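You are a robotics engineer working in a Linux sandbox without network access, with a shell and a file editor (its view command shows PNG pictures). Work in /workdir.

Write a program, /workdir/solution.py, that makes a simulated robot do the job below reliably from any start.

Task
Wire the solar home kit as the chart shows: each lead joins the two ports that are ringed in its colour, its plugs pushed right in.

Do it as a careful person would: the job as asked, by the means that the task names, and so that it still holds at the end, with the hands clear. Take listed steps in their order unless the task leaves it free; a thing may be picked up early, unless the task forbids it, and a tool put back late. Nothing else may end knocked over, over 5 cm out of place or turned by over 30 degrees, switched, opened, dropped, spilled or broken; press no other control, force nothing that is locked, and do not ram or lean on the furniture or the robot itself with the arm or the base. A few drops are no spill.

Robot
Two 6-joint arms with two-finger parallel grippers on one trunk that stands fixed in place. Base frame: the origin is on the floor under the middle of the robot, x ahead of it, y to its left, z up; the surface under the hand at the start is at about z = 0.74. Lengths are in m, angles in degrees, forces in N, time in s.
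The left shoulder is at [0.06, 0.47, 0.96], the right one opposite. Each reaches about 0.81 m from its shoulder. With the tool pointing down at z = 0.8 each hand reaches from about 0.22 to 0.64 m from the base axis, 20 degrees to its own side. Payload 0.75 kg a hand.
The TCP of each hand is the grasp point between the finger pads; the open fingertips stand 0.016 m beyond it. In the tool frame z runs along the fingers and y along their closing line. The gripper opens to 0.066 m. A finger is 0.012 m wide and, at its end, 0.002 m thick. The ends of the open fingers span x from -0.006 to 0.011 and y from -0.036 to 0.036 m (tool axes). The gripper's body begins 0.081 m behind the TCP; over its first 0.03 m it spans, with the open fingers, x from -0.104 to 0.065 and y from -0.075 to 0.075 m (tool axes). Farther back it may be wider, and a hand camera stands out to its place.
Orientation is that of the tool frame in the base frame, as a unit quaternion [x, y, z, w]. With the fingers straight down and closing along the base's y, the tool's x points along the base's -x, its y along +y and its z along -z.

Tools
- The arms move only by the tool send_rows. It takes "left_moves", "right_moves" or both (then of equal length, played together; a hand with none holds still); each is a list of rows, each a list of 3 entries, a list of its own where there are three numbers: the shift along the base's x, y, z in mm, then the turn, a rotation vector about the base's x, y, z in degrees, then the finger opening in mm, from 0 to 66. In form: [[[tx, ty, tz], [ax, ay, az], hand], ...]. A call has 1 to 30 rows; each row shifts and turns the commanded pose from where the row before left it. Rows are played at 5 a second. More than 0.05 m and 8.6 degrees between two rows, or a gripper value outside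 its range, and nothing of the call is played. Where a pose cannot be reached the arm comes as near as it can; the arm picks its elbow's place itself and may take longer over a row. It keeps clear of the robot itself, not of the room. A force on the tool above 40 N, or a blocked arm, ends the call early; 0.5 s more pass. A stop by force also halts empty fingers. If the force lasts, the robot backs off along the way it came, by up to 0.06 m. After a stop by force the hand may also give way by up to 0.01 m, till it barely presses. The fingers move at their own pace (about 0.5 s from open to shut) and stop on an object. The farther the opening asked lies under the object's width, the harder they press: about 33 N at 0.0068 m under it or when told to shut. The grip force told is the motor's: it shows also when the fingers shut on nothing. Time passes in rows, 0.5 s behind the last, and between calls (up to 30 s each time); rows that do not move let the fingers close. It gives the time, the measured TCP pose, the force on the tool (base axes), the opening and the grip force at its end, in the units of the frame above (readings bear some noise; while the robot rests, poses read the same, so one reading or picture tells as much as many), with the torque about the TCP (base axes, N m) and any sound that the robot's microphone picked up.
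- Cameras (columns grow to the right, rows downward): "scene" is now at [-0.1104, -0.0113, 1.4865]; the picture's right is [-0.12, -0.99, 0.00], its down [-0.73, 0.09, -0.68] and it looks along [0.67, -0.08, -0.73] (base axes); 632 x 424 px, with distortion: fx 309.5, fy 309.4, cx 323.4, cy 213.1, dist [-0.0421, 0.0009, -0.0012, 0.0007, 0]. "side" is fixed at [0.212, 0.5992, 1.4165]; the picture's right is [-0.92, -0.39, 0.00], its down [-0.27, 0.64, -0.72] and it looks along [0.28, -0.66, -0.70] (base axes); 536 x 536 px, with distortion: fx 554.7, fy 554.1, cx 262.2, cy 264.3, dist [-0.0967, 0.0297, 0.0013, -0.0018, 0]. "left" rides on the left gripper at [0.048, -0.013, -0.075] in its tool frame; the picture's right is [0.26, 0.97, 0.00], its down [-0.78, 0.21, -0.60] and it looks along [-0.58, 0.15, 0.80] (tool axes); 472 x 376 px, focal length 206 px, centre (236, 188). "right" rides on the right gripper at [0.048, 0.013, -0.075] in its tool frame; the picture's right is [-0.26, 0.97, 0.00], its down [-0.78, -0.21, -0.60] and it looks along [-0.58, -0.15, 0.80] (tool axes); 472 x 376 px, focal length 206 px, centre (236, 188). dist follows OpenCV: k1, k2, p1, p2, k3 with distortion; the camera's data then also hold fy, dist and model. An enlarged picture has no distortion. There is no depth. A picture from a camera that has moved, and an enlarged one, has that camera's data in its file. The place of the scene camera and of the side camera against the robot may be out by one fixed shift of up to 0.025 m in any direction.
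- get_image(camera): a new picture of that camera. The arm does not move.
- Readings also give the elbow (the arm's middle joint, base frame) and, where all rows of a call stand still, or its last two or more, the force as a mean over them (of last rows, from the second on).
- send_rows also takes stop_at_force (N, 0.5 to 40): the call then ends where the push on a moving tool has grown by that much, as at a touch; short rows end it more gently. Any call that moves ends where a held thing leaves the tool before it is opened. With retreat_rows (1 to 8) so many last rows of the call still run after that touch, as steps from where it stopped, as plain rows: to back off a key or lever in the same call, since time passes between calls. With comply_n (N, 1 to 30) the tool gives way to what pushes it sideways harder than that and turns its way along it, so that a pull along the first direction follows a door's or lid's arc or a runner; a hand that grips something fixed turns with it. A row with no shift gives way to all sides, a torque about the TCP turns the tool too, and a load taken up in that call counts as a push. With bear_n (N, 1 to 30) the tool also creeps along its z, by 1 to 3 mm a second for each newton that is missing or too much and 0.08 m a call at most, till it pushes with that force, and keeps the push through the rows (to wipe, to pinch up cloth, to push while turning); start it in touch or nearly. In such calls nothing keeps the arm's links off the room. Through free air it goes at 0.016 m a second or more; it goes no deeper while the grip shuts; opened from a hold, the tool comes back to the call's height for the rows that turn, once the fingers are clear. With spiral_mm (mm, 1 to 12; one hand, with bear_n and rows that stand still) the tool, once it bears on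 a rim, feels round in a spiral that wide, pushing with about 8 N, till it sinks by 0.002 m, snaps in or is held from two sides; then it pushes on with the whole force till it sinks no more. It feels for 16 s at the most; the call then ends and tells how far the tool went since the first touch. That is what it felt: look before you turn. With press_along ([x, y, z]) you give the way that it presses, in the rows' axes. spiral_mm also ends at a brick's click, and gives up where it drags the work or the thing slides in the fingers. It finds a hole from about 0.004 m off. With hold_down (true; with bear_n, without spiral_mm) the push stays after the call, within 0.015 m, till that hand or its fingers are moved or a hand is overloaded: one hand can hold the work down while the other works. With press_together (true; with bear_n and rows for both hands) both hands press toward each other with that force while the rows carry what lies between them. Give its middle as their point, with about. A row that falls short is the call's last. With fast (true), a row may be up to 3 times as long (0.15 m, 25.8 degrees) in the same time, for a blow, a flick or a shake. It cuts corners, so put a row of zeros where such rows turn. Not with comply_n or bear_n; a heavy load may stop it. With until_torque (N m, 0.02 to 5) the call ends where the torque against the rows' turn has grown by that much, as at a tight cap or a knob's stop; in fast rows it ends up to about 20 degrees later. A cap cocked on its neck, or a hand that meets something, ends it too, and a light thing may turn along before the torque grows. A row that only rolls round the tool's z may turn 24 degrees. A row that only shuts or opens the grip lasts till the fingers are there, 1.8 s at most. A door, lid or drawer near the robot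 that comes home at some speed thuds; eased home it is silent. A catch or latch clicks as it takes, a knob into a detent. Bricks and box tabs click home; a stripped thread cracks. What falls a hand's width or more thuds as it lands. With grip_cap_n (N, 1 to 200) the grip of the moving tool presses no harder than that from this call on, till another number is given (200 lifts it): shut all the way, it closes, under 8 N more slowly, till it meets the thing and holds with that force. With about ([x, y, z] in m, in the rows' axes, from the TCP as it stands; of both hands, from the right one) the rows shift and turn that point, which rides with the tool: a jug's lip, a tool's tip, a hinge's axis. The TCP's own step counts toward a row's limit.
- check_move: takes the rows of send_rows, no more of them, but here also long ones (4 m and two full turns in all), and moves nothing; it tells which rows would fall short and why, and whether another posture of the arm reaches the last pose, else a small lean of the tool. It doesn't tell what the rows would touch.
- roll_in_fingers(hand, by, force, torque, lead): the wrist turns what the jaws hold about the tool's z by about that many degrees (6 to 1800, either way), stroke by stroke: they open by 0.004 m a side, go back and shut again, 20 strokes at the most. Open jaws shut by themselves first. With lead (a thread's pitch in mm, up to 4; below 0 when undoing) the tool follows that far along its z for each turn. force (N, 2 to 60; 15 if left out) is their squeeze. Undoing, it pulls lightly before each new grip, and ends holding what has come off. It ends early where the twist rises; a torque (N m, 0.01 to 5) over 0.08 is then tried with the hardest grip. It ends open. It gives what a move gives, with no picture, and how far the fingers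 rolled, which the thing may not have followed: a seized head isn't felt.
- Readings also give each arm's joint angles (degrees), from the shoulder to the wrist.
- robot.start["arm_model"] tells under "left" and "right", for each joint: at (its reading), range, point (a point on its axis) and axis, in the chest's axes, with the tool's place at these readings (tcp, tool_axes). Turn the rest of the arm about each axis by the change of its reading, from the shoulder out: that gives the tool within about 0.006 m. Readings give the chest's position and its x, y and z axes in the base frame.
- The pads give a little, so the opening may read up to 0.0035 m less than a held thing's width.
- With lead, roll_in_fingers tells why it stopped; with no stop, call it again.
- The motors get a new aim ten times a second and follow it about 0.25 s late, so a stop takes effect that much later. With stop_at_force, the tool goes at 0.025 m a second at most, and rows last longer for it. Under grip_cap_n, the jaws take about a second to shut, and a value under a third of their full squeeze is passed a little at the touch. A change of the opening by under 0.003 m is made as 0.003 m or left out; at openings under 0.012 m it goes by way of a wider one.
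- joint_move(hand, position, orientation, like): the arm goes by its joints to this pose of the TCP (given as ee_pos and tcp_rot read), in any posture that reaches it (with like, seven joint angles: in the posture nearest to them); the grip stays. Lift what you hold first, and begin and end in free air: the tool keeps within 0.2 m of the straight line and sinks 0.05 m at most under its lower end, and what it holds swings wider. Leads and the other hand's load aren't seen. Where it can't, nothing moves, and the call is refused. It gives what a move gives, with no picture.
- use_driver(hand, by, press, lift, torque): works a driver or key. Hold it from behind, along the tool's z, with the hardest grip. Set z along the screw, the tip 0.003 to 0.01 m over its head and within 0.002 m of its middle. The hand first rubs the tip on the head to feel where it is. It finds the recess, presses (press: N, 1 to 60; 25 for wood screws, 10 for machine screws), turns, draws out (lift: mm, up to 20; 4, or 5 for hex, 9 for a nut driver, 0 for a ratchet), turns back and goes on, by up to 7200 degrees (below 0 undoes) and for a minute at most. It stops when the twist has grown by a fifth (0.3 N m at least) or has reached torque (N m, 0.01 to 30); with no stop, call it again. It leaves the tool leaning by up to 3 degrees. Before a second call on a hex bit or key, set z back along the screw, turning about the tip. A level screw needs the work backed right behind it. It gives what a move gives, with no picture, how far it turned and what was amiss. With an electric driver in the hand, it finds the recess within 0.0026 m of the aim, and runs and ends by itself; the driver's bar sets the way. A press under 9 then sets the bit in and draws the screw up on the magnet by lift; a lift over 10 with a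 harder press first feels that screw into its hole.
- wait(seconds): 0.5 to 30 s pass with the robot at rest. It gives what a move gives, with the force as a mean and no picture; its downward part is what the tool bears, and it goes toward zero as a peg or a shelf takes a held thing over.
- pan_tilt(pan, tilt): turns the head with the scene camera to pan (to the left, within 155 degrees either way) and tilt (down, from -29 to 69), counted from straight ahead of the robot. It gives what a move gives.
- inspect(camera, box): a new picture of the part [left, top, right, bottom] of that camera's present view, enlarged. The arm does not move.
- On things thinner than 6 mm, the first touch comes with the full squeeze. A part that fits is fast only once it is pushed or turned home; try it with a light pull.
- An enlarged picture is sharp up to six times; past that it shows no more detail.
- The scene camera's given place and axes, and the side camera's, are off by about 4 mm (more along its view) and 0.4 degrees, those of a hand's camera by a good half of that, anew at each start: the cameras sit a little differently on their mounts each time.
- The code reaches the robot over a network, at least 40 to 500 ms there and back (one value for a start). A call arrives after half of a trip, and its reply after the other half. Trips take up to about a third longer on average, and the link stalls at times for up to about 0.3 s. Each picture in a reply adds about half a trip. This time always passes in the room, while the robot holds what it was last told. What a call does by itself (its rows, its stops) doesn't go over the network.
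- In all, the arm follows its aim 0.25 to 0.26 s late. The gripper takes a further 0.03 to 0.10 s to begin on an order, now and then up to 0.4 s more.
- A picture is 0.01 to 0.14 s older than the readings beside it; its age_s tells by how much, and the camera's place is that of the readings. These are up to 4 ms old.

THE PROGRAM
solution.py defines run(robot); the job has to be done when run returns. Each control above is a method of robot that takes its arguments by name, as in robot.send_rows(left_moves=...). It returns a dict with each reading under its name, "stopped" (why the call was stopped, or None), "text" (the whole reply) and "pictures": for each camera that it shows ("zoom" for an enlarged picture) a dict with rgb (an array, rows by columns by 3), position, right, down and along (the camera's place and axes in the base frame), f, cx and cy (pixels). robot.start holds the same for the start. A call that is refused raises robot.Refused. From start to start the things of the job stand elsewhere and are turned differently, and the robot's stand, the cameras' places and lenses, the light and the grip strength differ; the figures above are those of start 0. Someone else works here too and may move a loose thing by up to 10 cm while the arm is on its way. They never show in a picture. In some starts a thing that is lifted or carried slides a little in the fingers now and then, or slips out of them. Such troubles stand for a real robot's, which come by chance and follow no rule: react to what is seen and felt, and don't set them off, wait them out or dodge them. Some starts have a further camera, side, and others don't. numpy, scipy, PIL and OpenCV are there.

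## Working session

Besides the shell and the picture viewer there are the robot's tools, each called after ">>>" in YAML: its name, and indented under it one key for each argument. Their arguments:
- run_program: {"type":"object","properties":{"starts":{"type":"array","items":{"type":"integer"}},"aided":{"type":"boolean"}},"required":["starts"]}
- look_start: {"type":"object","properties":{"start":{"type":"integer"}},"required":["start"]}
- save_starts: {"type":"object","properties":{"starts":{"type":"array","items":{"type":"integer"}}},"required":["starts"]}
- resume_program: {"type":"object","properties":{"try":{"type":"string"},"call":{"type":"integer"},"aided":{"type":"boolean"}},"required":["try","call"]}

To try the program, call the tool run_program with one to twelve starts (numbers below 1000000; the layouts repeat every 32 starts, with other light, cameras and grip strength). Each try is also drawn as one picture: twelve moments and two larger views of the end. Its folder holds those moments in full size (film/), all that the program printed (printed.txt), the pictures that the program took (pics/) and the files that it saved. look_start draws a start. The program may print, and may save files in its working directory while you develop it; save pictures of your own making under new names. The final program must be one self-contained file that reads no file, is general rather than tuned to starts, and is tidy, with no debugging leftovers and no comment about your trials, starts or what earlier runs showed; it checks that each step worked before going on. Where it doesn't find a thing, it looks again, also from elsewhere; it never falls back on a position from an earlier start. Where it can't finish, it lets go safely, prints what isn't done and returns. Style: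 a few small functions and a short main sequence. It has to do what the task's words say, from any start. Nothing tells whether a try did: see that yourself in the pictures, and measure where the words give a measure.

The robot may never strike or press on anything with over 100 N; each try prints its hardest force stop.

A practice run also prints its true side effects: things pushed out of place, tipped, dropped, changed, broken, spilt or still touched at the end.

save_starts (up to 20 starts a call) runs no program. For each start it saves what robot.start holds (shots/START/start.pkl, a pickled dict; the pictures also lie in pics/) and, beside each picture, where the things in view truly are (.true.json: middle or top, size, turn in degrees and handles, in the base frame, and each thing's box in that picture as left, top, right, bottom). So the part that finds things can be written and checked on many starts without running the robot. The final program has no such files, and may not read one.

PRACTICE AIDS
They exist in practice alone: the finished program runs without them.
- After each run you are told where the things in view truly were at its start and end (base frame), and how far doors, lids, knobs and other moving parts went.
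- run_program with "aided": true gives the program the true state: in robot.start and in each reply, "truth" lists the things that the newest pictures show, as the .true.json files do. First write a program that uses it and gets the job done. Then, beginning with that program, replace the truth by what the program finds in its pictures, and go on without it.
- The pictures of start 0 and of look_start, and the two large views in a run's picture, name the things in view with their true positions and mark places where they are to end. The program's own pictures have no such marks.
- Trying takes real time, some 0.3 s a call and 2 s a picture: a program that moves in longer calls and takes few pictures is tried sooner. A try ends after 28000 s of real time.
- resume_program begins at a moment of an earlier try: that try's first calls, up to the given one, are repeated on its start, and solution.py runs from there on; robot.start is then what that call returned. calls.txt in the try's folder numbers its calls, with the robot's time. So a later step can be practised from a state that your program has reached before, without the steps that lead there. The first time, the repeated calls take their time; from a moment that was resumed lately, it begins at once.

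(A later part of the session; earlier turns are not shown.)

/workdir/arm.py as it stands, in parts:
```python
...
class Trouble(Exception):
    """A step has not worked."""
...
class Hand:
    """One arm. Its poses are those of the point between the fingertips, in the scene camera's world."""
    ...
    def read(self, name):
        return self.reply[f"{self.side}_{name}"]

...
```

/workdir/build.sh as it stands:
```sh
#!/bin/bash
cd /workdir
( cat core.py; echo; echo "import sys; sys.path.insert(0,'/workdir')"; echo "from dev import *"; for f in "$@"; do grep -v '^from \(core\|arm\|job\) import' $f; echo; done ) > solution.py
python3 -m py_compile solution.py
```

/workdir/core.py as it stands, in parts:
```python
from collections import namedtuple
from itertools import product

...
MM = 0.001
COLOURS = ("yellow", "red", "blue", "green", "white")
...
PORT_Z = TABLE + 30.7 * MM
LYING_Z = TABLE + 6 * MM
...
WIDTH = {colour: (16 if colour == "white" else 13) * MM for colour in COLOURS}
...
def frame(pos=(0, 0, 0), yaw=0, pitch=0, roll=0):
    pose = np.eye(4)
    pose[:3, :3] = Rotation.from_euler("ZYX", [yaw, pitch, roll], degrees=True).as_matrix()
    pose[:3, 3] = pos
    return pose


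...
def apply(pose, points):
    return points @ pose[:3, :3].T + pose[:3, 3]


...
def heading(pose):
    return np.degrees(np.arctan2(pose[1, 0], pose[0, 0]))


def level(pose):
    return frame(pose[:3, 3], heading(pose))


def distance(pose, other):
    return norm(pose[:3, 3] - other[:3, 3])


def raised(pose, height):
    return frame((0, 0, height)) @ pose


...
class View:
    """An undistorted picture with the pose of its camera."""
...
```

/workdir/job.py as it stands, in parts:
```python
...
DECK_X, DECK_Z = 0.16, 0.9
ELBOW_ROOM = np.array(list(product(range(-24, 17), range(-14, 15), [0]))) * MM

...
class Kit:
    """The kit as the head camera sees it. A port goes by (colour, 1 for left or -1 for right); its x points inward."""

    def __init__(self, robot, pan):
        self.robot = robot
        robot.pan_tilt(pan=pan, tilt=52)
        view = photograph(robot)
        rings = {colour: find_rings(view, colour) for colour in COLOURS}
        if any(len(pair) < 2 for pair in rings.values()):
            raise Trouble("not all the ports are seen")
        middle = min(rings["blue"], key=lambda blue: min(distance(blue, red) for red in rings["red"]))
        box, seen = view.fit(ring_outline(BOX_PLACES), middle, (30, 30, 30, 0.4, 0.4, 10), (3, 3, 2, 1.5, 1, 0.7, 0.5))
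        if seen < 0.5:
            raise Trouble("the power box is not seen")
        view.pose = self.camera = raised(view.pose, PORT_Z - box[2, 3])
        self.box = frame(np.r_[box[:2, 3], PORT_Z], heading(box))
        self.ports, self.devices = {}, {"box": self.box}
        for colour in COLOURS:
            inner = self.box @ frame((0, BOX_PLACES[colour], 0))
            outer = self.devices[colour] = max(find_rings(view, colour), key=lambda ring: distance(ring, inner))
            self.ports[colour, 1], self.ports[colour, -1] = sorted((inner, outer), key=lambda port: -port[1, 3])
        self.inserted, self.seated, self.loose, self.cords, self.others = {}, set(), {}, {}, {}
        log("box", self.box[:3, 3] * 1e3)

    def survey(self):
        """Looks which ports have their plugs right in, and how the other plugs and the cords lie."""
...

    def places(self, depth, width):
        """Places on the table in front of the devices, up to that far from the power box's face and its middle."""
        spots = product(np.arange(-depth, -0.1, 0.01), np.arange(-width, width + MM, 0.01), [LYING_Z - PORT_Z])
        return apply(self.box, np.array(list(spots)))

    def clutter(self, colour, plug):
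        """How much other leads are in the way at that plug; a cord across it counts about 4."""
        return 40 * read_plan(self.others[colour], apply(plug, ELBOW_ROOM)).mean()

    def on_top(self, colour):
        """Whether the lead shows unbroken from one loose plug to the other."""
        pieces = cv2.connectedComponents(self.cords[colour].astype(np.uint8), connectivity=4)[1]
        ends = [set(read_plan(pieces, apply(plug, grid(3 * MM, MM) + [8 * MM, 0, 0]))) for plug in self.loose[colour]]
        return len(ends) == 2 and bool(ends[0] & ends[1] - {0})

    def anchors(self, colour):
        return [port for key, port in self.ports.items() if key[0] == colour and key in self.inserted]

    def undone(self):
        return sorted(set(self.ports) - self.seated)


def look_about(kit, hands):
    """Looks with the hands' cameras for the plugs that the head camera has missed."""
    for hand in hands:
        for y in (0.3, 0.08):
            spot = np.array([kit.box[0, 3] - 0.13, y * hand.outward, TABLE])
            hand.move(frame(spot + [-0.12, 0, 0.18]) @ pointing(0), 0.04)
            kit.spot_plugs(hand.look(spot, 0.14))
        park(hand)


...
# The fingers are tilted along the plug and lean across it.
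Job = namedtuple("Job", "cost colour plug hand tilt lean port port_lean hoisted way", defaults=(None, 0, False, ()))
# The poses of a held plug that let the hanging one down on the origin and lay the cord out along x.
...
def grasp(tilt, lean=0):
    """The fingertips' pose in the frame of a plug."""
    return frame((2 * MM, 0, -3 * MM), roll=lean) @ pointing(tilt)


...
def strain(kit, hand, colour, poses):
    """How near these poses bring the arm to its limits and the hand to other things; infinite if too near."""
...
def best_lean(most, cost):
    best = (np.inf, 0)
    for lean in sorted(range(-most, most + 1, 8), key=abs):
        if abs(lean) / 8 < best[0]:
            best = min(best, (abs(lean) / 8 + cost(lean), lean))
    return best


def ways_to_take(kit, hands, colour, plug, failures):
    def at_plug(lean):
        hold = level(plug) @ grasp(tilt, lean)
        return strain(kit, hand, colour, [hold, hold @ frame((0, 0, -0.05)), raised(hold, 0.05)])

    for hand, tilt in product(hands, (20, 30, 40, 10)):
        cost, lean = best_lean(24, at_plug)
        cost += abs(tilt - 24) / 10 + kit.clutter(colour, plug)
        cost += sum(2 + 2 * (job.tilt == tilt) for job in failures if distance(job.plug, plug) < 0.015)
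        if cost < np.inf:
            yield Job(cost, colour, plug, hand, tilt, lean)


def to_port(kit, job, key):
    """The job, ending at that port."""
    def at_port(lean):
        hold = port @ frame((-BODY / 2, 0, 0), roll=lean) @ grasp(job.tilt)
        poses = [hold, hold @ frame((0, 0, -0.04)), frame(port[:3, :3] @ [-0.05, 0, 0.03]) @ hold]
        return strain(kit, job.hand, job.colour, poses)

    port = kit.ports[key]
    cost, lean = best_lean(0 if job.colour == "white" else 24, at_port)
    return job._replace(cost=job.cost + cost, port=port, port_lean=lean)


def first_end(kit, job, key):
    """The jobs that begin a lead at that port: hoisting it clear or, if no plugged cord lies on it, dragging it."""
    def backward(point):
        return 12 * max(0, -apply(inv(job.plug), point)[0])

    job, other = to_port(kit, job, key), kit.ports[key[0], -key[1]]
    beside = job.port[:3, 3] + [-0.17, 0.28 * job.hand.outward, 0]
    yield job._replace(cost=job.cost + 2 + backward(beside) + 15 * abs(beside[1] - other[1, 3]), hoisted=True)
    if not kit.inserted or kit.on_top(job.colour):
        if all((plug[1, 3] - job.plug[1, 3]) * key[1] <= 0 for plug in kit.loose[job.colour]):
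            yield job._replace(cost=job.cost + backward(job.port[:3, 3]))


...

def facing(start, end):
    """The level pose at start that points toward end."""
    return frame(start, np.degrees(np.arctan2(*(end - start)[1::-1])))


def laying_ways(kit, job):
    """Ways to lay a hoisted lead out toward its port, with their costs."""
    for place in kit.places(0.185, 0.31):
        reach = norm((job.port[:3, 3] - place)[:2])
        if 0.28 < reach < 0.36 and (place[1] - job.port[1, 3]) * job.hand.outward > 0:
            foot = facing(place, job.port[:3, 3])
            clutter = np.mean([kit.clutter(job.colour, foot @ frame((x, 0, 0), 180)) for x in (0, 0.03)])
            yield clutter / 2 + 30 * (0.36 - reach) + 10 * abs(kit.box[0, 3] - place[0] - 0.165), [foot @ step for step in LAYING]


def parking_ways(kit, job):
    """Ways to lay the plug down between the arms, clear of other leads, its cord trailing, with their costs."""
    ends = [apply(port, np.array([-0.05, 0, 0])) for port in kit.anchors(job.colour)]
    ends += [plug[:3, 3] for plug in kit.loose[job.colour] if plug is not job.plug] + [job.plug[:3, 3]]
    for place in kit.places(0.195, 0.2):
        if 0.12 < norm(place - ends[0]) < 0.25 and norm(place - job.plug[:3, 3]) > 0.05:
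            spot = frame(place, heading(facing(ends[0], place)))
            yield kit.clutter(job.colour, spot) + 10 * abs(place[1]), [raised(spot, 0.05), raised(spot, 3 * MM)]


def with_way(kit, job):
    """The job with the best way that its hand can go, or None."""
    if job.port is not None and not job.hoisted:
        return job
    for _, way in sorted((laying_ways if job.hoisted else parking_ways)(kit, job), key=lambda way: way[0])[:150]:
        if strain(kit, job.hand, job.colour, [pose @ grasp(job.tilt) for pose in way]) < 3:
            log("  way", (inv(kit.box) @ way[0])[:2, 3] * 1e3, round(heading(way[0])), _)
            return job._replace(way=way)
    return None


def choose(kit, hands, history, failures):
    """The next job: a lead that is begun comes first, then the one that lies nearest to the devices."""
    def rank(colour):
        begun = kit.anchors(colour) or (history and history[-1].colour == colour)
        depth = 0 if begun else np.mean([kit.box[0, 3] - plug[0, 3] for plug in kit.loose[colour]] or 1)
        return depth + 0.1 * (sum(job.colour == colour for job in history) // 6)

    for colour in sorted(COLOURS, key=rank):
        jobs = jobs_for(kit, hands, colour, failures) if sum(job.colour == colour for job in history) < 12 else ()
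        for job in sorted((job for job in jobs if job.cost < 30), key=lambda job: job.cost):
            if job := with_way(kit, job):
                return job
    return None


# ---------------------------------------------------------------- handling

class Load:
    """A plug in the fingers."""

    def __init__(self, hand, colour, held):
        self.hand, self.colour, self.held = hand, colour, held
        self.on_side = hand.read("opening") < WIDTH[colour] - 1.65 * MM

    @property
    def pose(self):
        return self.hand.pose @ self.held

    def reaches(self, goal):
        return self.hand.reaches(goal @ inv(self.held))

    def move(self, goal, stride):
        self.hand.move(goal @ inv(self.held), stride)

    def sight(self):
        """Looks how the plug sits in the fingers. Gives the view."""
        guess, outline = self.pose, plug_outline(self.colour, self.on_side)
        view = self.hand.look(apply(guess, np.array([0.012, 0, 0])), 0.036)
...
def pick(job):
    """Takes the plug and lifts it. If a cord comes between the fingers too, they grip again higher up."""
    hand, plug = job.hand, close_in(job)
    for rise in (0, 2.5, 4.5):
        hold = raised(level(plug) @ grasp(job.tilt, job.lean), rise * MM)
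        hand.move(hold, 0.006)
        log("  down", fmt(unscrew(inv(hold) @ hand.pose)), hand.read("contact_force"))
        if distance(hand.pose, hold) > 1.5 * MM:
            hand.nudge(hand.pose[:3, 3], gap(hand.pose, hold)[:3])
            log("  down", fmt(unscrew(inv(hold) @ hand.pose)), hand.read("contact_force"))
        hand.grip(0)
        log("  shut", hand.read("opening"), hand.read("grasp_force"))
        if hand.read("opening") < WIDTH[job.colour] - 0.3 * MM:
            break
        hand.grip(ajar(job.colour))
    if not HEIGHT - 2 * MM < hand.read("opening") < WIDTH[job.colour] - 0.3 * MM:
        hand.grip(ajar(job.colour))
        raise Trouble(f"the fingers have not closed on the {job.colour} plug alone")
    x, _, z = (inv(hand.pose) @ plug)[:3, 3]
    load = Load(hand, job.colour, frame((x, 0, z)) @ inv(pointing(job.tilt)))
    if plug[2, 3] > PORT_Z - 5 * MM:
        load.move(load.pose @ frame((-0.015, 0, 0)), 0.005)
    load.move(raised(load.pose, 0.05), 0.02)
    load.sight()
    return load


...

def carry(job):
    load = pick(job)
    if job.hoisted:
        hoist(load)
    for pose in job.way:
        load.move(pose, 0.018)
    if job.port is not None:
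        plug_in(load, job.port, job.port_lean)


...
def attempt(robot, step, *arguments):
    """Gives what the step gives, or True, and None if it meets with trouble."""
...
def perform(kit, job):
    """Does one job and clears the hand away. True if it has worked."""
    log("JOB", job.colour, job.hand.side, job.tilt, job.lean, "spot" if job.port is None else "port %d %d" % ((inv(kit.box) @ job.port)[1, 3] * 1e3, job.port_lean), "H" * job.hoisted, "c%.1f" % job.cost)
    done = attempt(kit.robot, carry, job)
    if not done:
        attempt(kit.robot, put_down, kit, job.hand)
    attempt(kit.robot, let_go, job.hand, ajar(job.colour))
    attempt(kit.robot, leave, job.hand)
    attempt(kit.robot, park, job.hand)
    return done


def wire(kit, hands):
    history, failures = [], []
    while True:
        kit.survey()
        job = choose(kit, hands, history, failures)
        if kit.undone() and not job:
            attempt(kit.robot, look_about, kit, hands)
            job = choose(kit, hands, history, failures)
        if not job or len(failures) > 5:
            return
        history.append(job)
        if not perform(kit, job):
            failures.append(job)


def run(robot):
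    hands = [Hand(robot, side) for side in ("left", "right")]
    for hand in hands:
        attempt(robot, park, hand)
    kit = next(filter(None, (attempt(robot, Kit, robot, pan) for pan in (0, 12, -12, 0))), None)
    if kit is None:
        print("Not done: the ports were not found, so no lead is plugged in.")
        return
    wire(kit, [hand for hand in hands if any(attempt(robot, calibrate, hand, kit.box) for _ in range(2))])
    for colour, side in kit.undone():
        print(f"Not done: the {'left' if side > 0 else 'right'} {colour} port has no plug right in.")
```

```bash
cd /workdir && python3 - <<'E'
s=open('job.py').read()
s=s.replace('''    def undone(self):
        return sorted(set(self.ports) - self.seated)
''','''    def undone(self, colours=COLOURS):
        return [key for key in self.ports if key[0] in colours and key not in self.seated]
''')
s=s.replace('''    def __init__(self, robot, pan):
        self.robot = robot
''','''    def __init__(self, robot, pan):
        self.robot, self.hands, self.history, self.failures = robot, [], [], []
''')
s=s.replace("def look_about(kit, hands):","def look_about(kit):").replace("    for hand in hands:\n        for y in (0.3","    for hand in kit.hands:\n        for y in (0.3")
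a=s.index("def ways_to_take"); b=s.index("def to_port")
s=s[:a]+'''def ways_to_take(kit, colour, plug):
    def at_plug(lean):
        hold = level(plug) @ grasp(tilt, lean)
        return strain(kit, hand, colour, [hold, hold @ frame((0, 0, -0.05)), raised(hold, 0.05)])

    for tilt, hand in product((20, 30, 40, 10, 0, -15, -30), kit.hands):
        cost, lean = best_lean(24, at_plug)
        cost += abs(tilt - 24) / 10 + kit.clutter(colour, plug)
        cost += sum(2 + 2 * (job.tilt == tilt) for job in kit.failures if distance(job.plug, plug) < 0.015)
        if cost < np.inf:
            yield Job(cost, colour, plug, hand, tilt, lean)


'''+s[b:]
s=s.replace('''    cost, lean = best_lean(0 if job.colour == "white" else 24, at_port)
    return job._replace(cost=job.cost + cost, port=port, port_lean=lean)
''','''    cost, lean = best_lean(0 if job.colour == "white" else 24, at_port) if job.tilt > 0 else (np.inf, 0)
    return job._replace(cost=job.cost + cost, port=port, end_lean=lean)
''').replace("port_lean","end_lean")
a=s.index("def first_end"); b=s.index("def facing")
s=s[:a]+'''def first_ends(kit, takes, key):
    """The jobs that begin a lead at that port: hoisting it clear or, if no plugged cord lies on it, dragging it."""
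    def backward(point):
        return 12 * max(0, -apply(inv(job.plug), point)[0])

    colour, side = key
    for job in (to_port(kit, take, key) for take in takes):
        landing = job.port[:3, 3] + [-0.17, 0.28 * job.hand.outward, 0]
        detour = 15 * abs(landing[1] - kit.ports[colour, -side][1, 3])
        yield job._replace(cost=job.cost + backward(landing) + detour + (10 if colour == "white" else 3), hoisted=True)
        rest = [take for take in takes if take.plug is not job.plug]
        if (kit.on_top(colour) or not kit.inserted) and all((take.plug - job.plug)[1, 3] * side < 0 for take in rest):
            yield job._replace(cost=job.cost + backward(job.port[:3, 3]) + min([6] + [take.cost for take in rest]))


def jobs_for(kit, colour):
    """All ways to get on with that lead."""
    takes = [take for plug in kit.loose[colour] for take in ways_to_take(kit, colour, plug)]
    yield from (take._replace(cost=take.cost + (7 if kit.anchors(colour) else 20)) for take in takes)
    for key in kit.undone([colour]):
        if key in kit.inserted:
            yield from (to_port(kit, take, key) for take in ways_to_take(kit, colour, kit.inserted[key]))
        elif kit.anchors(colour):
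            yield from (to_port(kit, take, key) for take in takes)
        else:
            yield from first_ends(kit, takes, key)


'''+s[b:]
a=s.index("def parking_ways"); b=s.index("# ---------------------------------------------------------------- handling")
s=s[:a]+'''def parking_ways(kit, job):
    """Ways to lay the plug down between the arms, clear of other leads, its cord trailing, with their costs."""
    ends = [apply(port, np.array([-0.05, 0, 0])) for port in kit.anchors(job.colour)]
    ends += [plug[:3, 3] for plug in kit.loose[job.colour] if plug is not job.plug] + [job.plug[:3, 3]]
    for place, swerve in product(kit.places(0.195, 0.26)[::3], (0, -45, 45)):
        if 0.1 < norm(place - ends[0]) < 0.25 and norm(place - job.plug[:3, 3]) > 0.04:
            spot = frame(place, heading(facing(ends[0], place)) + swerve, roll=job.end_lean)
            cost = kit.clutter(job.colour, level(spot)) + 10 * abs(place[1]) + abs(swerve) / 45
            yield cost, [raised(spot, 0.05), raised(spot, 3 * MM)]


def leads_on(kit, colour, spot):
    """Whether a hand can take a plug from that spot to its port."""
    takes = ways_to_take(kit, colour, spot)
    return any(to_port(kit, take, key).cost < 4 + kit.clutter(colour, spot) for take in takes for key in kit.undone([colour]))


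def with_way(kit, job):
    """The job with the best way that its hand can go, or None."""
    if job.port is not None and not job.hoisted:
        return job
    ways = sorted((laying_ways if job.hoisted else parking_ways)(kit, job), key=lambda way: way[0])
    handy = (way for _, way in ways if strain(kit, job.hand, job.colour, [pose @ grasp(job.tilt) for pose in way]) < 3)
    for way in islice(handy, 30):
        if job.hoisted or leads_on(kit, job.colour, level(way[-1])):
            log("  way", (inv(kit.box) @ way[0])[:2, 3] * 1e3, round(heading(way[0])))
            return job._replace(way=way)
    return None


def first_feasible(kit, jobs):
    return next(filter(None, (with_way(kit, job) for job in jobs)), None)


def choose(kit):
    """The next job: a lead that is begun comes first, then the one that lies nearest to the devices."""
    def rank(colour):
        begun = kit.anchors(colour) or kit.history[-1:] == [colour]
        depth = 0 if begun else np.mean([kit.box[0, 3] - plug[0, 3] for plug in kit.loose[colour]] or 1)
        return depth + 0.1 * (kit.history.count(colour) // 6)

    colours = sorted((colour for colour in COLOURS if kit.history.count(colour) < 12), key=rank)
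    jobs = (job for colour in colours for job in sorted(jobs_for(kit, colour), key=lambda job: job.cost))
    return first_feasible(kit, (job for job in jobs if job.cost < 40))


'''+s[b:]
s=s.replace('''        hold = raised(level(plug) @ grasp(job.tilt, job.lean), rise * MM)
''','''        hold = raised(level(plug) @ grasp(job.tilt, job.lean), (rise + abs(job.lean) / 8) * MM)
''').replace("WIDTH[job.colour] - 0.3 * MM","WIDTH[job.colour] + 1.3 * MM")
s=s.replace('''        self.on_side = hand.read("opening") < WIDTH[colour] - 1.65 * MM

''','''
    @property
    def on_side(self):
        return self.hand.read("opening") < WIDTH[self.colour] - 1.65 * MM

''')
s=s.replace('''def carry(job):
    load = pick(job)
''','''def carry(kit, job):
    """Does the job; but a USB plug that is found on its side is only laid down aslant, so that it falls flat."""
    load = pick(job)
    if job.colour == "white" and load.on_side:
        job = first_feasible(kit, [job._replace(port=None, hoisted=False, end_lean=lean) for lean in (40, -40)])
        if job is None:
            raise Trouble("there is no room to turn the white plug flat")
''').replace("attempt(kit.robot, carry, job)","attempt(kit.robot, carry, kit, job)")
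a=s.index("def wire"); b=s.index("def run")
s=s[:a]+'''def wire(kit):
    while True:
        kit.survey()
        job = choose(kit)
        if kit.undone() and not job:
            attempt(kit.robot, look_about, kit)
            job = choose(kit)
        if not job or len(kit.failures) > 9:
            return
        kit.history.append(job.colour)
        if not perform(kit, job):
            kit.failures.append(job)


'''+s[b:]
s=s.replace('''    wire(kit, [hand for hand in hands if any(attempt(robot, calibrate, hand, kit.box) for _ in range(2))])
''','''    kit.hands = [hand for hand in hands if any(attempt(robot, calibrate, hand, kit.box) for _ in range(2))]
    wire(kit)
''')
open('job.py','w').write(s)
s=open('core.py').read()
s=s.replace("from itertools import product","from itertools import islice, product")
open('core.py','w').write(s)
E
cat > t17.py <<'E'
# offline planning check on saved surveys: t17.py RUN idx...
import pickle,types,time,sys,glob
import job,arm
from job import *
job.log=arm.log=print; job.note=lambda *a,**k:None
np.set_printoptions(precision=0,suppress=True)
def scene(f):
    d=pickle.load(open(f,'rb'))
    if d['rgb'].ndim<3: d['rgb']=cv2.imdecode(d['rgb'],1)
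    return View(d,d['pose'])
def load(run):
    fs=sorted(glob.glob('runs/%s/n/*scene.pkl'%run)); s=int(run.split('start')[1])%32
    job.photograph=lambda r:scene(fs[0])
    robot=types.SimpleNamespace(start=pickle.load(open(f'shots/{s}/start.pkl','rb')),pan_tilt=lambda **k:0)
    kit=Kit(robot,0); kit.hands=[Hand(robot,x) for x in('left','right')]
    return kit,fs
def show(kit,j): return j and '%s %s %s y%d t%d l%d/%d c%.1f'%(j.colour,'spot' if j.port is None else '%s%d'%('H' if j.hoisted else 'P',(inv(kit.box)@j.port)[1,3]*1e3),j.hand.side,j.plug[1,3]*1e3,j.tilt,j.lean,j.end_lean,j.cost)
if __name__=='__main__':
    kit,fs=load(sys.argv[1])
    for i in map(int,sys.argv[2:]):
        job.photograph=lambda r:scene(fs[i]); kit.survey(); t=time.time(); j=choose(kit); print('>>',i,show(kit,j),'%.1fs'%(time.time()-t))
E
(python3 t17.py 021_start13 0 1 3 10 >/tmp/a1 2>&1 & python3 t17.py 021_start3 0 6 13 15 > /tmp/a2 2>&1; wait; cat /tmp/a1 /tmp/a2 | cut -c1-200)
```

```text
box [543. 122. 771.]
in
loose y:451,341,90,c0.1 y:444,6,-112,c1.1 r:379,332,81,c0.0 r:384,-4,-99,c0.2 b:465,-100,-87,c0.0 b:419,234,109,c1.9 g:343,-97,-91,c0.1 g:393,239,82,c2.6 w:488,-34,-90,c0.0 w:486,307,90,c0.0
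>> 0 white P-66 left y307 t30 l0/0 c8.0 0.7s
in w1:0.4
loose y:451,341,90,c0.1 y:444,6,-112,c2.4 r:379,332,81,c0.0 r:384,-4,-99,c0.2 b:465,-100,-87,c0.0 b:419,234,109,c1.9 g:343,-97,-91,c0.1 g:393,239,83,c2.7 w:493,-51,-128,c0.0
  way [-115. -240.] -110
>> 1 white spot right y-51 t-30 l0/0 c14.8 3.8s
in y1:0.8 y-1:-0.5 w1:0.5
loose r:379,332,81,c0.0 r:384,-4,-99,c0.2 b:465,-100,-87,c0.1 b:419,234,108,c7.1 g:343,-97,-91,c0.1 g:393,239,82,c2.4 w:495,-54,-111,c0.0
  way [-135. -230.] -117
>> 3 white spot right y-54 t-15 l8/0 c12.5 7.9s
in y1:0.7 y-1:-0.5 r1:-0.4 r-1:0.6 b1:0.0 b-1:0.9 g1:0.4 g-1:0.8 w1:0.4
loose w:496,-58,-121,c0.3
>> 10 None 0.1s
box [548. -83. 771.]
in
loose y:412,124,94,c0.2 y:442,-215,-86,c0.2 r:397,-178,-74,c0.0 r:360,160,93,c0.2 b:469,-313,-87,c0.0 b:460,27,91,c0.1 g:355,-315,-96,c0.0 g:410,21,81,c6.9 w:512,-225,-87,c0.0 w:494,115,93,c0.0
>> 0 white P-282 right y-225 t30 l16/0 c6.4 0.6s
in w-1:0.6
loose y:412,124,94,c0.2 y:442,-215,-85,c7.2 r:360,160,93,c0.2 r:397,-178,-73,c0.1 b:460,27,90,c0.1 b:469,-313,-88,c0.3 g:355,-315,-97,c0.0 g:410,21,81,c6.7 w:478,-35,75,c3.5
>> 6 white P-66 right y-35 t20 l0/0 c4.6 0.5s
in y1:0.3 y-1:0.1 b1:0.4 b-1:0.7 g1:0.7 g-1:0.5 w1:-0.5 w-1:0.4
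loose r:361,156,92,c0.1 r:399,-181,-81,c7.4
>> 13 red P155 left y156 t30 l0/0 c8.4 1.8s
in y1:0.3 y-1:0.8 r1:0.5 b1:0.5 b-1:0.6 g1:0.3 g-1:0.7 w1:-0.6 w-1:0.4
loose r:399,-190,-83,c8.0
>> 15 red P33 right y-190 t30 l0/0 c10.0 0.6s
```

```bash
cd /workdir && python3 - <<'E'
s=open('job.py').read()
s=s.replace("min([6] + [take.cost for take in rest]))","1.5 * min([8] + [take.cost for take in rest]))")
s=s.replace('''    def places(self, depth, width):
        """Places on the table in front of the devices, up to that far from the power box's face and its middle."""
        spots = product(np.arange(-depth, -0.1, 0.01), np.arange(-width, width + MM, 0.01), [LYING_Z - PORT_Z])
        return apply(self.box, np.array(list(spots)))

''','')
s=s.replace("for place in kit.places(0.185, 0.31):","for place in apply(kit.box, PLACES):").replace("product(kit.places(0.195, 0.26)[::3], (0, -45, 45))","product(apply(kit.box, PLACES[::3]), (0, -45, 45))")
s=s.replace("ELBOW_ROOM =","# Places on the table, well in from its edges, in the power box's frame.\nPLACES = np.array(list(product(range(-185, -100, 10), range(-310, 450, 10), [(LYING_Z - PORT_Z) / MM]))) * MM\nELBOW_ROOM =")
open('job.py','w').write(s)
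E
python3 t17.py 021_start3 0 13 | cut -c1-200; ./build.sh arm.py job.py
```

```text
box [548. -83. 771.]
in
loose y:412,124,94,c0.2 y:442,-215,-86,c0.2 r:397,-178,-74,c0.0 r:360,160,93,c0.2 b:469,-313,-87,c0.0 b:460,27,91,c0.1 g:355,-315,-96,c0.0 g:410,21,81,c6.9 w:512,-225,-87,c0.0 w:494,115,93,c0.0
>> 0 white P-282 right y-225 t30 l16/0 c8.0 0.6s
in y1:0.3 y-1:0.1 b1:0.4 b-1:0.7 g1:0.7 g-1:0.5 w1:-0.5 w-1:0.4
loose r:361,156,92,c0.1 r:399,-181,-81,c7.4
  way [-169.  415.] -58
>> 13 red H155 left y156 t30 l0/0 c10.3 1.6s
```

>>> run_program:
  starts: [45,56,58,60]

```text
start 45: the program ran to its end; ended at 727 s after 607 calls; force stops 0; side effects: none; picture: runs/022_start45/film.png
truly, at the start (base frame, m): yellow test lead middle [0.473, 0.168, 0.743]; yellow plug middle [0.462, 0.337, 0.746], turned 0.0 degrees; yellow plug middle [0.453, 0.003, 0.746], turned 157.0 degrees; red test lead middle [0.392, 0.16, 0.743]; red plug middle [0.39, 0.329, 0.746], turned -8.0 degrees; red plug middle [0.393, -0.008, 0.746], turned 170.0 degrees; blue test lead middle [0.467, 0.066, 0.743]; blue plug middle [0.429, 0.231, 0.746], turned 19.0 degrees; blue plug middle [0.474, -0.104, 0.746], turned -178.0 degrees; green test lead middle [0.373, 0.069, 0.744]; green plug middle [0.403, 0.236, 0.746], turned -7.0 degrees; green plug middle [0.352, -0.1, 0.746], turned 178.0 degrees; white test lead middle [0.498, 0.133, 0.743]; white plug middle [0.497, 0.303, 0.746], turned 0.0 degrees; white plug middle [0.497, -0.038, 0.746], turned -180.0 degrees; wiring chart middle [0.742, 0.059, 0.904], turned -88.0 degrees
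truly, at the end (base frame, m): yellow test lead middle [0.438, 0.261, 0.759]; yellow plug middle [0.538, 0.184, 0.772], turned -90.0 degrees; yellow plug middle [0.48, 0.385, 0.772], turned -55.0 degrees; red test lead middle [0.453, 0.226, 0.755]; red plug middle [0.537, 0.151, 0.772], turned -90.0 degrees; red plug middle [0.531, 0.271, 0.771], turned -83.0 degrees; blue test lead middle [0.45, 0.054, 0.758]; blue plug middle [0.532, -0.016, 0.772], turned -96.0 degrees; blue plug middle [0.538, 0.118, 0.772], turned -90.0 degrees; green test lead middle [0.443, 0.011, 0.76]; green plug middle [0.538, 0.085, 0.772], turned -90.0 degrees; green plug middle [0.516, -0.09, 0.772], turned -110.0 degrees; white test lead middle [0.438, -0.023, 0.756]; white plug middle [0.537, 0.052, 0.772], turned -90.0 degrees; white plug middle [0.476, -0.156, 0.772], turned -128.0 degrees; dimmer board middle [0.365, -0.556, 0.777], turned -90.0 degrees
the white plug is not seen in the fingers

start 56: the program ran to its end; ended at 752 s after 536 calls; force stops 0; side effects: none; picture: runs/022_start56/film.png
truly, at the start (base frame, m): yellow test lead middle [0.334, -0.041, 0.743]; yellow plug middle [0.315, 0.129, 0.746], turned 3.0 degrees; yellow plug middle [0.369, -0.208, 0.746], turned -165.0 degrees; red test lead middle [0.41, 0.025, 0.744]; red plug middle [0.353, 0.183, 0.746], turned 12.0 degrees; red plug middle [0.423, -0.134, 0.746], turned 157.0 degrees; blue test lead middle [0.379, -0.139, 0.743]; blue plug middle [0.365, 0.031, 0.746], turned 6.0 degrees; blue plug middle [0.385, -0.309, 0.746], turned -179.0 degrees; green test lead middle [0.323, -0.122, 0.743]; green plug middle [0.301, 0.047, 0.746], turned 7.0 degrees; green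 plug middle [0.344, -0.291, 0.746], turned -175.0 degrees; white test lead middle [0.402, -0.044, 0.743]; white plug middle [0.406, 0.121, 0.746], turned 10.0 degrees; white plug middle [0.401, -0.211, 0.746], turned -166.0 degrees; wiring chart middle [0.633, -0.047, 0.904], turned -90.0 degrees
truly, at the end (base frame, m): yellow test lead middle [0.337, 0.062, 0.757]; yellow plug middle [0.438, -0.017, 0.772], turned -90.0 degrees; yellow plug middle [0.38, 0.184, 0.771], turned -55.0 degrees; red test lead middle [0.352, 0.017, 0.756]; red plug middle [0.438, -0.049, 0.772], turned -91.0 degrees; red plug middle [0.431, 0.071, 0.772], turned -82.0 degrees; blue test lead middle [0.35, -0.142, 0.758]; blue plug middle [0.433, -0.216, 0.772], turned -96.0 degrees; blue plug middle [0.437, -0.083, 0.773], turned -90.0 degrees; green test lead middle [0.35, -0.19, 0.758]; green plug middle [0.415, -0.291, 0.772], turned 76.0 degrees; green plug middle [0.438, -0.116, 0.772], turned -90.0 degrees; white test lead middle [0.338, -0.222, 0.759]; white plug middle [0.437, -0.149, 0.773], turned -90.0 degrees; white plug middle [0.375, -0.356, 0.772], turned -128.0 degrees; lantern cell middle [0.251, -0.681, 0.756], turned -90.0 degrees
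truly, parts that move: white flat box right front ear turns from 90 (shut) to 0 (open) degrees: -0 at the start, -0 to -0 on the way, -0 at the end

start 58: the program ran to its end; ended at 792 s after 604 calls; force stops 0; side effects: none; picture: runs/022_start58/film.png
truly, at the start (base frame, m): yellow test lead middle [0.398, 0.061, 0.743]; yellow plug middle [0.399, 0.231, 0.746], turned 0.0 degrees; yellow plug middle [0.398, -0.11, 0.746], turned 179.0 degrees; red test lead middle [0.324, 0.084, 0.743]; red plug middle [0.289, 0.251, 0.746], turned 8.0 degrees; red plug middle [0.383, -0.075, 0.749], turned -151.0 degrees; blue test lead middle [0.462, -0.034, 0.743]; blue plug middle [0.471, 0.135, 0.746], turned 1.0 degrees; blue plug middle [0.445, -0.203, 0.746], turned 172.0 degrees; green test lead middle [0.337, -0.087, 0.743]; green plug middle [0.3, 0.08, 0.746], turned 12.0 degrees; green plug middle [0.373, -0.254, 0.746], turned -168.0 degrees; white test lead middle [0.452, 0.033, 0.744]; white plug middle [0.447, 0.203, 0.746], turned 1.0 degrees; white plug middle [0.446, -0.137, 0.748], turned 175.0 degrees; wiring chart middle [0.672, 0.026, 0.904], turned -84.0 degrees
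truly, at the end (base frame, m): yellow test lead middle [0.387, 0.158, 0.755]; yellow plug middle [0.488, 0.084, 0.772], turned -90.0 degrees; yellow plug middle [0.43, 0.284, 0.772], turned -176.0 degrees; red test lead middle [0.397, 0.109, 0.755]; red plug middle [0.488, 0.051, 0.772], turned -90.0 degrees; red plug middle [0.481, 0.171, 0.772], turned -82.0 degrees; blue test lead middle [0.455, -0.038, 0.758]; blue plug middle [0.488, 0.018, 0.773], turned -90.0 degrees; blue plug middle [0.483, -0.116, 0.772], turned -96.0 degrees; green test lead middle [0.398, -0.086, 0.756]; green plug middle [0.466, -0.191, 0.772], turned 148.0 degrees; green plug middle [0.488, -0.016, 0.772], turned -90.0 degrees; white test lead middle [0.385, -0.129, 0.752]; white plug middle [0.487, -0.049, 0.772], turned -91.0 degrees; white plug middle [0.425, -0.257, 0.771], turned -128.0 degrees; lantern cell middle [0.301, -0.581, 0.756], turned -90.0 degrees
truly, parts that move: white flat box right front ear turns from 90 (shut) to 0 (open) degrees: -0 at the start, -0 to -0 on the way, -0 at the end
the fingers have not closed on the white plug alone
the left hand does not reach its goal

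start 60: the program ran to its end; ended at 622 s after 543 calls; force stops 0; side effects: none; picture: runs/022_start60/film.png
truly, at the start (base frame, m): yellow test lead middle [0.39, 0.128, 0.743]; yellow plug middle [0.395, 0.299, 0.746], turned -2.0 degrees; yellow plug middle [0.383, -0.043, 0.746], turned 178.0 degrees; red test lead middle [0.315, 0.071, 0.743]; red plug middle [0.3, 0.241, 0.746], turned 5.0 degrees; red plug middle [0.328, -0.1, 0.746], turned -175.0 degrees; blue test lead middle [0.411, -0.028, 0.743]; blue plug middle [0.414, 0.143, 0.746], turned -1.0 degrees; blue plug middle [0.393, -0.197, 0.746], turned 168.0 degrees; green test lead middle [0.433, -0.124, 0.744]; green plug middle [0.468, 0.043, 0.746], turned -10.0 degrees; green plug middle [0.393, -0.29, 0.746], turned 166.0 degrees; white test lead middle [0.455, 0.028, 0.743]; white plug middle [0.452, 0.198, 0.746], turned 1.0 degrees; white plug middle [0.457, -0.143, 0.746], turned 179.0 degrees; wiring chart middle [0.667, -0.025, 0.904], turned -95.0 degrees
truly, at the end (base frame, m): yellow test lead middle [0.39, 0.167, 0.756]; yellow plug middle [0.488, 0.084, 0.772], turned -91.0 degrees; yellow plug middle [0.43, 0.284, 0.772], turned 114.0 degrees; red test lead middle [0.395, 0.105, 0.757]; red plug middle [0.481, 0.171, 0.772], turned -82.0 degrees; red plug middle [0.488, 0.05, 0.772], turned -90.0 degrees; blue test lead middle [0.449, -0.064, 0.789]; blue plug middle [0.488, 0.017, 0.772], turned -90.0 degrees; blue plug middle [0.483, -0.116, 0.773], turned -96.0 degrees; green test lead middle [0.397, -0.088, 0.755]; green plug middle [0.466, -0.191, 0.772], turned -110.0 degrees; green plug middle [0.488, -0.016, 0.772], turned -90.0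 degrees; white test lead middle [0.396, -0.119, 0.756]; white plug middle [0.488, -0.049, 0.772], turned -90.0 degrees; white plug middle [0.425, -0.257, 0.772], turned -128.0 degrees; lantern cell middle [0.301, -0.581, 0.756], turned -90.0 degrees
truly, parts that move: white flat box right front ear turns from 90 (shut) to 0 (open) degrees: -0 at the start, -0 to -0 on the way, -0 at the end
the left hand does not reach its goal
the left hand does not reach its goal
the left hand does not reach its goal
```

```bash
cd /workdir; python3 summ.py runs/022* | cut -c1-260
```

```text
== runs/022_start45
errors [-0.5 -0.1  0.2  1.6 -1.5 -0.2 -6.7  9.8 -0.8] 1.1347218676112658
errors [-1.6 -0.2  0.6  3.1  1.9  2.9  0.5 10.1  0.4] 0.8996935213892947
white right 10 24 port -282 0  c10.9 | plug [0.99, 1.0, 1.0] dn 1 op 0.0163 | piv -8.2 held 0.38 port 0.57 gaps 15 0.,-0.8 | push ['21:2.3', '18:10.5'] STOP stopped in row 2 (right hand): the arm was blocked; the commanded pose is now the mea STOP stopped in r
white right 20 0 port -282 0  c8.9 | plug [0.97, 0.92, 0.92] dn 2 op 0.0149 | piv -1.1 held 0.77 port 0.54 gaps 6 0.2,0.6 | push ['18:11.3!']
white left 30 -16 port -66 0  c8.2 | plug [1.0, 1.0, 0.99] dn 2 op 0.0161 | piv -1.0 held 0.73 port 0.34 gaps 11 -0.1,0. | push ['21:6.', '18:7.8!'] STOP stopped in row 2 (left hand): the arm was blocked; the commanded pose is now the meas
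yellow left 20 0 port 66 0 H c5.2 | plug [0.99, 1.0, 1.0] dn 2 op 0.012 | piv -1.2 held 0.81 port 0.42 gaps 10 -0.1,-0.3 | push ['12:-0.2', '12:9.!']
yellow left 20 0 port 275 0  c1.1 | plug [1.0, 1.0, 1.0] dn 1 op 0.012 | piv -0.7 held 0.75 port 0.47 gaps 5 -0.2,-0. | push ['15:9.7!']
blue left 30 0 port -135 -24 H c9.9 | plug [0.97, 0.99, 0.99] dn 2 op 0.012 | piv -1.2 held 0.73 port 0.38 gaps 5 -0.2,-0.4 | push ['12:9.3!']
blue left 20 0 port 0 0  c1.1 | plug [0.98, 1.0, 1.0] dn 1 op 0.012 | piv 4.1 held 0.78 port 0.41 gaps 5 -0.4,-0.2 | push ['15:10.!']
red left 20 0 port 33 0 H c6.6 | plug [1.0, 1.0, 1.0] dn 1 op 0.012 | piv -0.6 held 0.79 port 0.47 gaps 5 -0.1,-0.2 | push ['15:8.1!']
red left 20 0 port 155 0  c1.1 | plug [1.0, 1.0, 1.0] dn 1 op 0.012 | piv 0.4 held 0.63 port 0.45 gaps 5 -0.1,0.4 | push ['15:9.6!']
green right 20 0 port -212 0  c6.9 | plug [0.96, 1.0, 1.0] dn 1 op 0.012 | piv -0.3 held 0.63 port 0.44 gaps 8 -0.6,-0.5 | push ['15:10.7!']
green left 20 0 port -33 0  c1.8 | plug [0.99, 1.0, 1.0] dn 2 op 0.012 | piv -1.2 held 0.84 port 0.47 gaps 5 -0.3,-0. | push ['12:9.9!']
== runs/022_start56
errors [  0.8   0.3   0.1  -2.6  -3.1   0.5 -18.1  -8.3  -0.2] 1.7407497317778395
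errors [  1.1   0.5   0.1  -3.6  -2.1  -1.7 -16.2  -4.6  -1.4] 1.640736059410286
white right 20 0 port -282 0  c11.8 | plug [1.0, 1.0, 0.99] dn 2 op 0.015 | piv -0.6 held 0.85 port 0.54 gaps 6 0.1,-0.2 | push ['15:10.5!']
white right 20 0 port -66 0  c9.1 | plug [0.91, 0.87, 0.86] dn 2 op 0.015 | piv 0.2 held 0.73 port 0.5 gaps 5 0.,0.8 | push ['27:9.5!'] STOP stopped in row 2 (right hand): the arm was blocked; the commanded pose is now the mea
blue right 20 8 port 0 0 H c7.5 | plug [1.0, 1.0, 1.0] dn 1 op 0.0119 | piv -3.1 held 0.52 port 0.46 gaps 5 0.8,-0.1 | push ['24:11.5!'] STOP stopped in row 2 (right hand): the arm was blocked; the commanded pose is now the mea
blue right 20 0 port -134 0  c1.1 | plug [1.0, 0.99, 1.0] dn 2 op 0.0119 | piv 0.2 held 0.61 port 0.42 gaps 8 -0.5,-0.2 | push ['21:10.7!']
red left 20 0 port 32 -16 H c8.9 | plug [0.99, 1.0, 1.0] dn 2 op 0.0119 | piv 0.4 held 0.77 port 0.46 gaps 5 0.3,0.5 | push ['15:9.5!']
red left 20 0 port 155 0  c2.9 | plug [1.0, 1.0, 1.0] dn 1 op 0.0119 | piv 0.7 held 0.72 port 0.46 gaps 5 0.5,0.3 | push ['18:9.7!']
yellow left 30 0 port 66 0 H c6.3 | plug [1.0, 1.0, 1.0] dn 2 op 0.0119 | piv -1.0 held 0.79 port 0.39 gaps 9 -0.1,-0.6 | push ['18:4.7', '18:8.6!'] STOP stopped in row 2 (left hand): the arm was blocked; the commanded pose is now the meas STOP stopped in row 
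yellow left 20 0 port 275 0  c1.3 | plug [1.0, 1.0, 1.0] dn 1 op 0.0119 | piv -0.7 held 0.82 port 0.44 gaps 5 -0.2,0.3 | push ['15:9.2!']
green right 20 0 port -33 0 H c9.5 | plug [1.0, 1.0, 0.99] dn 1 op 0.0119 | piv -0.7 held 0.84 port 0.41 gaps 5 -0.1,0.7 | push ['18:10.7!']
green right 20 -8 port -212 0  c2.2 | plug [1.0, 1.0, 1.0] dn 1 op 0.0109 | piv 0.5 held 0.8 port 0.38 gaps 5 -0.6,-0.4 | push ['21:10.9!']
== runs/022_start58
errors [ 1.2  0.8 -0.3 -7.   1.3  0.7 -0.2 -2.7 -1.3] 1.4892354590829577
errors [-0.2  0.3 -0.2  2.  -1.   0.1  4.1  0.1 -0.9] 1.2836622963796063
blue right 30 8 port -135 0  c9.4 | plug [1.0, 1.0, 1.0] dn 2 op 0.0118 | piv -2.2 held 0.83 port 0.44 gaps 5 0.3,-0.7 | push ['15:10.8!']
blue left 10 -8 port 0 -8  c8.0 | plug [0.97, 0.98, 0.99] dn 1 op 0.0122 | piv -2.4 held 0.77 port 0.57 gaps 7 0.1,0.6 | push ['18:11.2!']
white right 10 8 port -66 0 H c20.6 | plug [0.52, 0.68, 0.65] dn 2 op 0.0 | piv 0 held 0 port 0 gaps 0  | push [] TROUBLE carry the fingers have not closed on the white plug alone
white left 30 0 spot  c21.0 | plug [0.99, 0.99, 0.99] dn 2 op 0.0147 | piv 0.1 held 0.84 port 0 gaps 0  | push [] TROUBLE let_go the left hand does not reach its goal
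white right 30 0 port -66 0 H c17.4 | plug [1.0, 1.0, 1.0] dn 1 op 0.0147 | piv 0.7 held 0.76 port 0.41 gaps 12 -0.4,-0.8 | push ['21:4.5', '15:8.!'] STOP stopped in row 2 (right hand): the arm was blocked; the commanded pose is now the mea
white right 20 -8 port -283 0  c2.1 | plug [1.0, 1.0, 1.0] dn 1 op 0.0154 | piv 0.5 held 0.8 port 0.49 gaps 11 -0.5,-0.5 | push ['12:-1.7', '15:7.8!']
yellow left 20 0 port 66 0 H c5.2 | plug [1.0, 0.99, 1.0] dn 1 op 0.0118 | piv 0.5 held 0.75 port 0.42 gaps 5 -0.5,0.4 | push ['24:10.3!'] STOP stopped in row 2 (left hand): the arm was blocked; the commanded pose is now the meas
yellow left 20 0 port 274 0  c1.1 | plug [1.0, 1.0, 1.0] dn 1 op 0.0109 | piv 0.4 held 0.81 port 0.41 gaps 5 -0.5,-0.3 | push ['15:10.4!']
red left 20 0 port 33 0 H c6.6 | plug [1.0, 1.0, 1.0] dn 2 op 0.0118 | piv 0.4 held 0.78 port 0.42 gaps 6 0.,0.6 | push ['12:9.7!']
red left 20 0 port 154 0  c1.1 | plug [0.99, 1.0, 1.0] dn 2 op 0.0122 | piv 3.8 held 0.7 port 0.45 gaps 5 -0.,-0. | push ['18:10.!']
green right 40 0 port -33 0 H c8.2 | plug [0.94, 0.95, 0.94] dn 2 op 0.0118 | piv -0.4 held 0.73 port 0.35 gaps 5 0.3,0.1 | push ['18:10.5!']
green right 20 0 port -213 0  c1.3 | plug [1.0, 1.0, 1.0] dn 1 op 0.0109 | piv -1.8 held 0.77 port 0.33 gaps 7 0.6,0.2 | push ['21:10.3!']
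== runs/022_start60
errors [ 0.6  0.2  0.  -1.3  0.4 -3.4 -6.   3.  -1.3] 1.2418837759552992
errors [  0.3   0.5  -0.5  -1.6  -1.2  -0.  -16.3   2.3  -1.7] 1.7891151360486037
white right 20 8 port -283 0  c4.2 | plug [0.99, 0.98, 0.99] dn 2 op 0.015 | piv -0.1 held 0.82 port 0.47 gaps 5 -0.2,0.2 | push ['24:10.2!'] STOP stopped in row 2 (right hand): the arm was blocked; the commanded pose is now the mea
white right 30 0 port -66 0  c6.5 | plug [1.0, 0.95, 0.96] dn 2 op 0.015 | piv 0.8 held 0.71 port 0.4 gaps 5 0.5,-0.3 | push ['21:8.9!'] STOP stopped in row 2 (right hand): the arm was blocked; the commanded pose is now the mea
green right 20 8 port -33 8 H c9.7 | plug [1.0, 1.0, 1.0] dn 1 op 0.0119 | piv -0.1 held 0.87 port 0.4 gaps 6 0.1,0.4 | push ['15:11.!']
green right 20 0 port -213 0  c1.1 | plug [1.0, 1.0, 0.86] dn 2 op 0.0119 | piv -0.4 held 0.81 port 0.42 gaps 7 0.3,0.4 | push ['21:10.!']
blue left 20 0 port 0 -8 H c11.5 | plug [1.0, 1.0, 1.0] dn 1 op 0.0119 | piv -3.6 held 0.76 port 0.45 gaps 5 -0.3,-0.1 | push ['15:9.9!']
blue left 20 0 spot  c8.5 | plug [1.0, 1.0, 1.0] dn 2 op 0.0119 | piv 5.4 held 0.68 port 0 gaps 0  | push [] TROUBLE carry the left hand does not reach its goal TROUBLE put_down the left hand does not reach its goal TROUBLE let_go the left hand does not reach 
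blue right 10 0 port -135 0  c8.6 | plug [0.99, 1.0, 1.0] dn 2 op 0.0119 | piv 7.1 held 0.78 port 0.4 gaps 5 0.1,0.5 | push ['18:9.5!']
yellow left 30 0 port 66 0 H c5.4 | plug [1.0, 1.0, 0.95] dn 1 op 0.0119 | piv -1.6 held 0.8 port 0.4 gaps 7 -0.2,-0.1 | push ['18:11.!']
yellow left 20 0 port 274 0  c3.8 | plug [1.0, 1.0, 1.0] dn 1 op 0.011 | piv -2.2 held 0.8 port 0.4 gaps 6 -0.5,0.6 | push ['18:9.5!']
red left 20 0 port 154 0  c3.3 | plug [0.95, 1.0, 1.0] dn 1 op 0.0119 | piv -0.8 held 0.81 port 0.41 gaps 5 0.1,-0.3 | push ['21:11.5!']
red left 20 0 port 33 0  c1.8 | plug [1.0, 1.0, 1.0] dn 2 op 0.0119 | piv -1.2 held 0.76 port 0.44 gaps 6 0.1,-0.3 | push ['12:10.1!']
```

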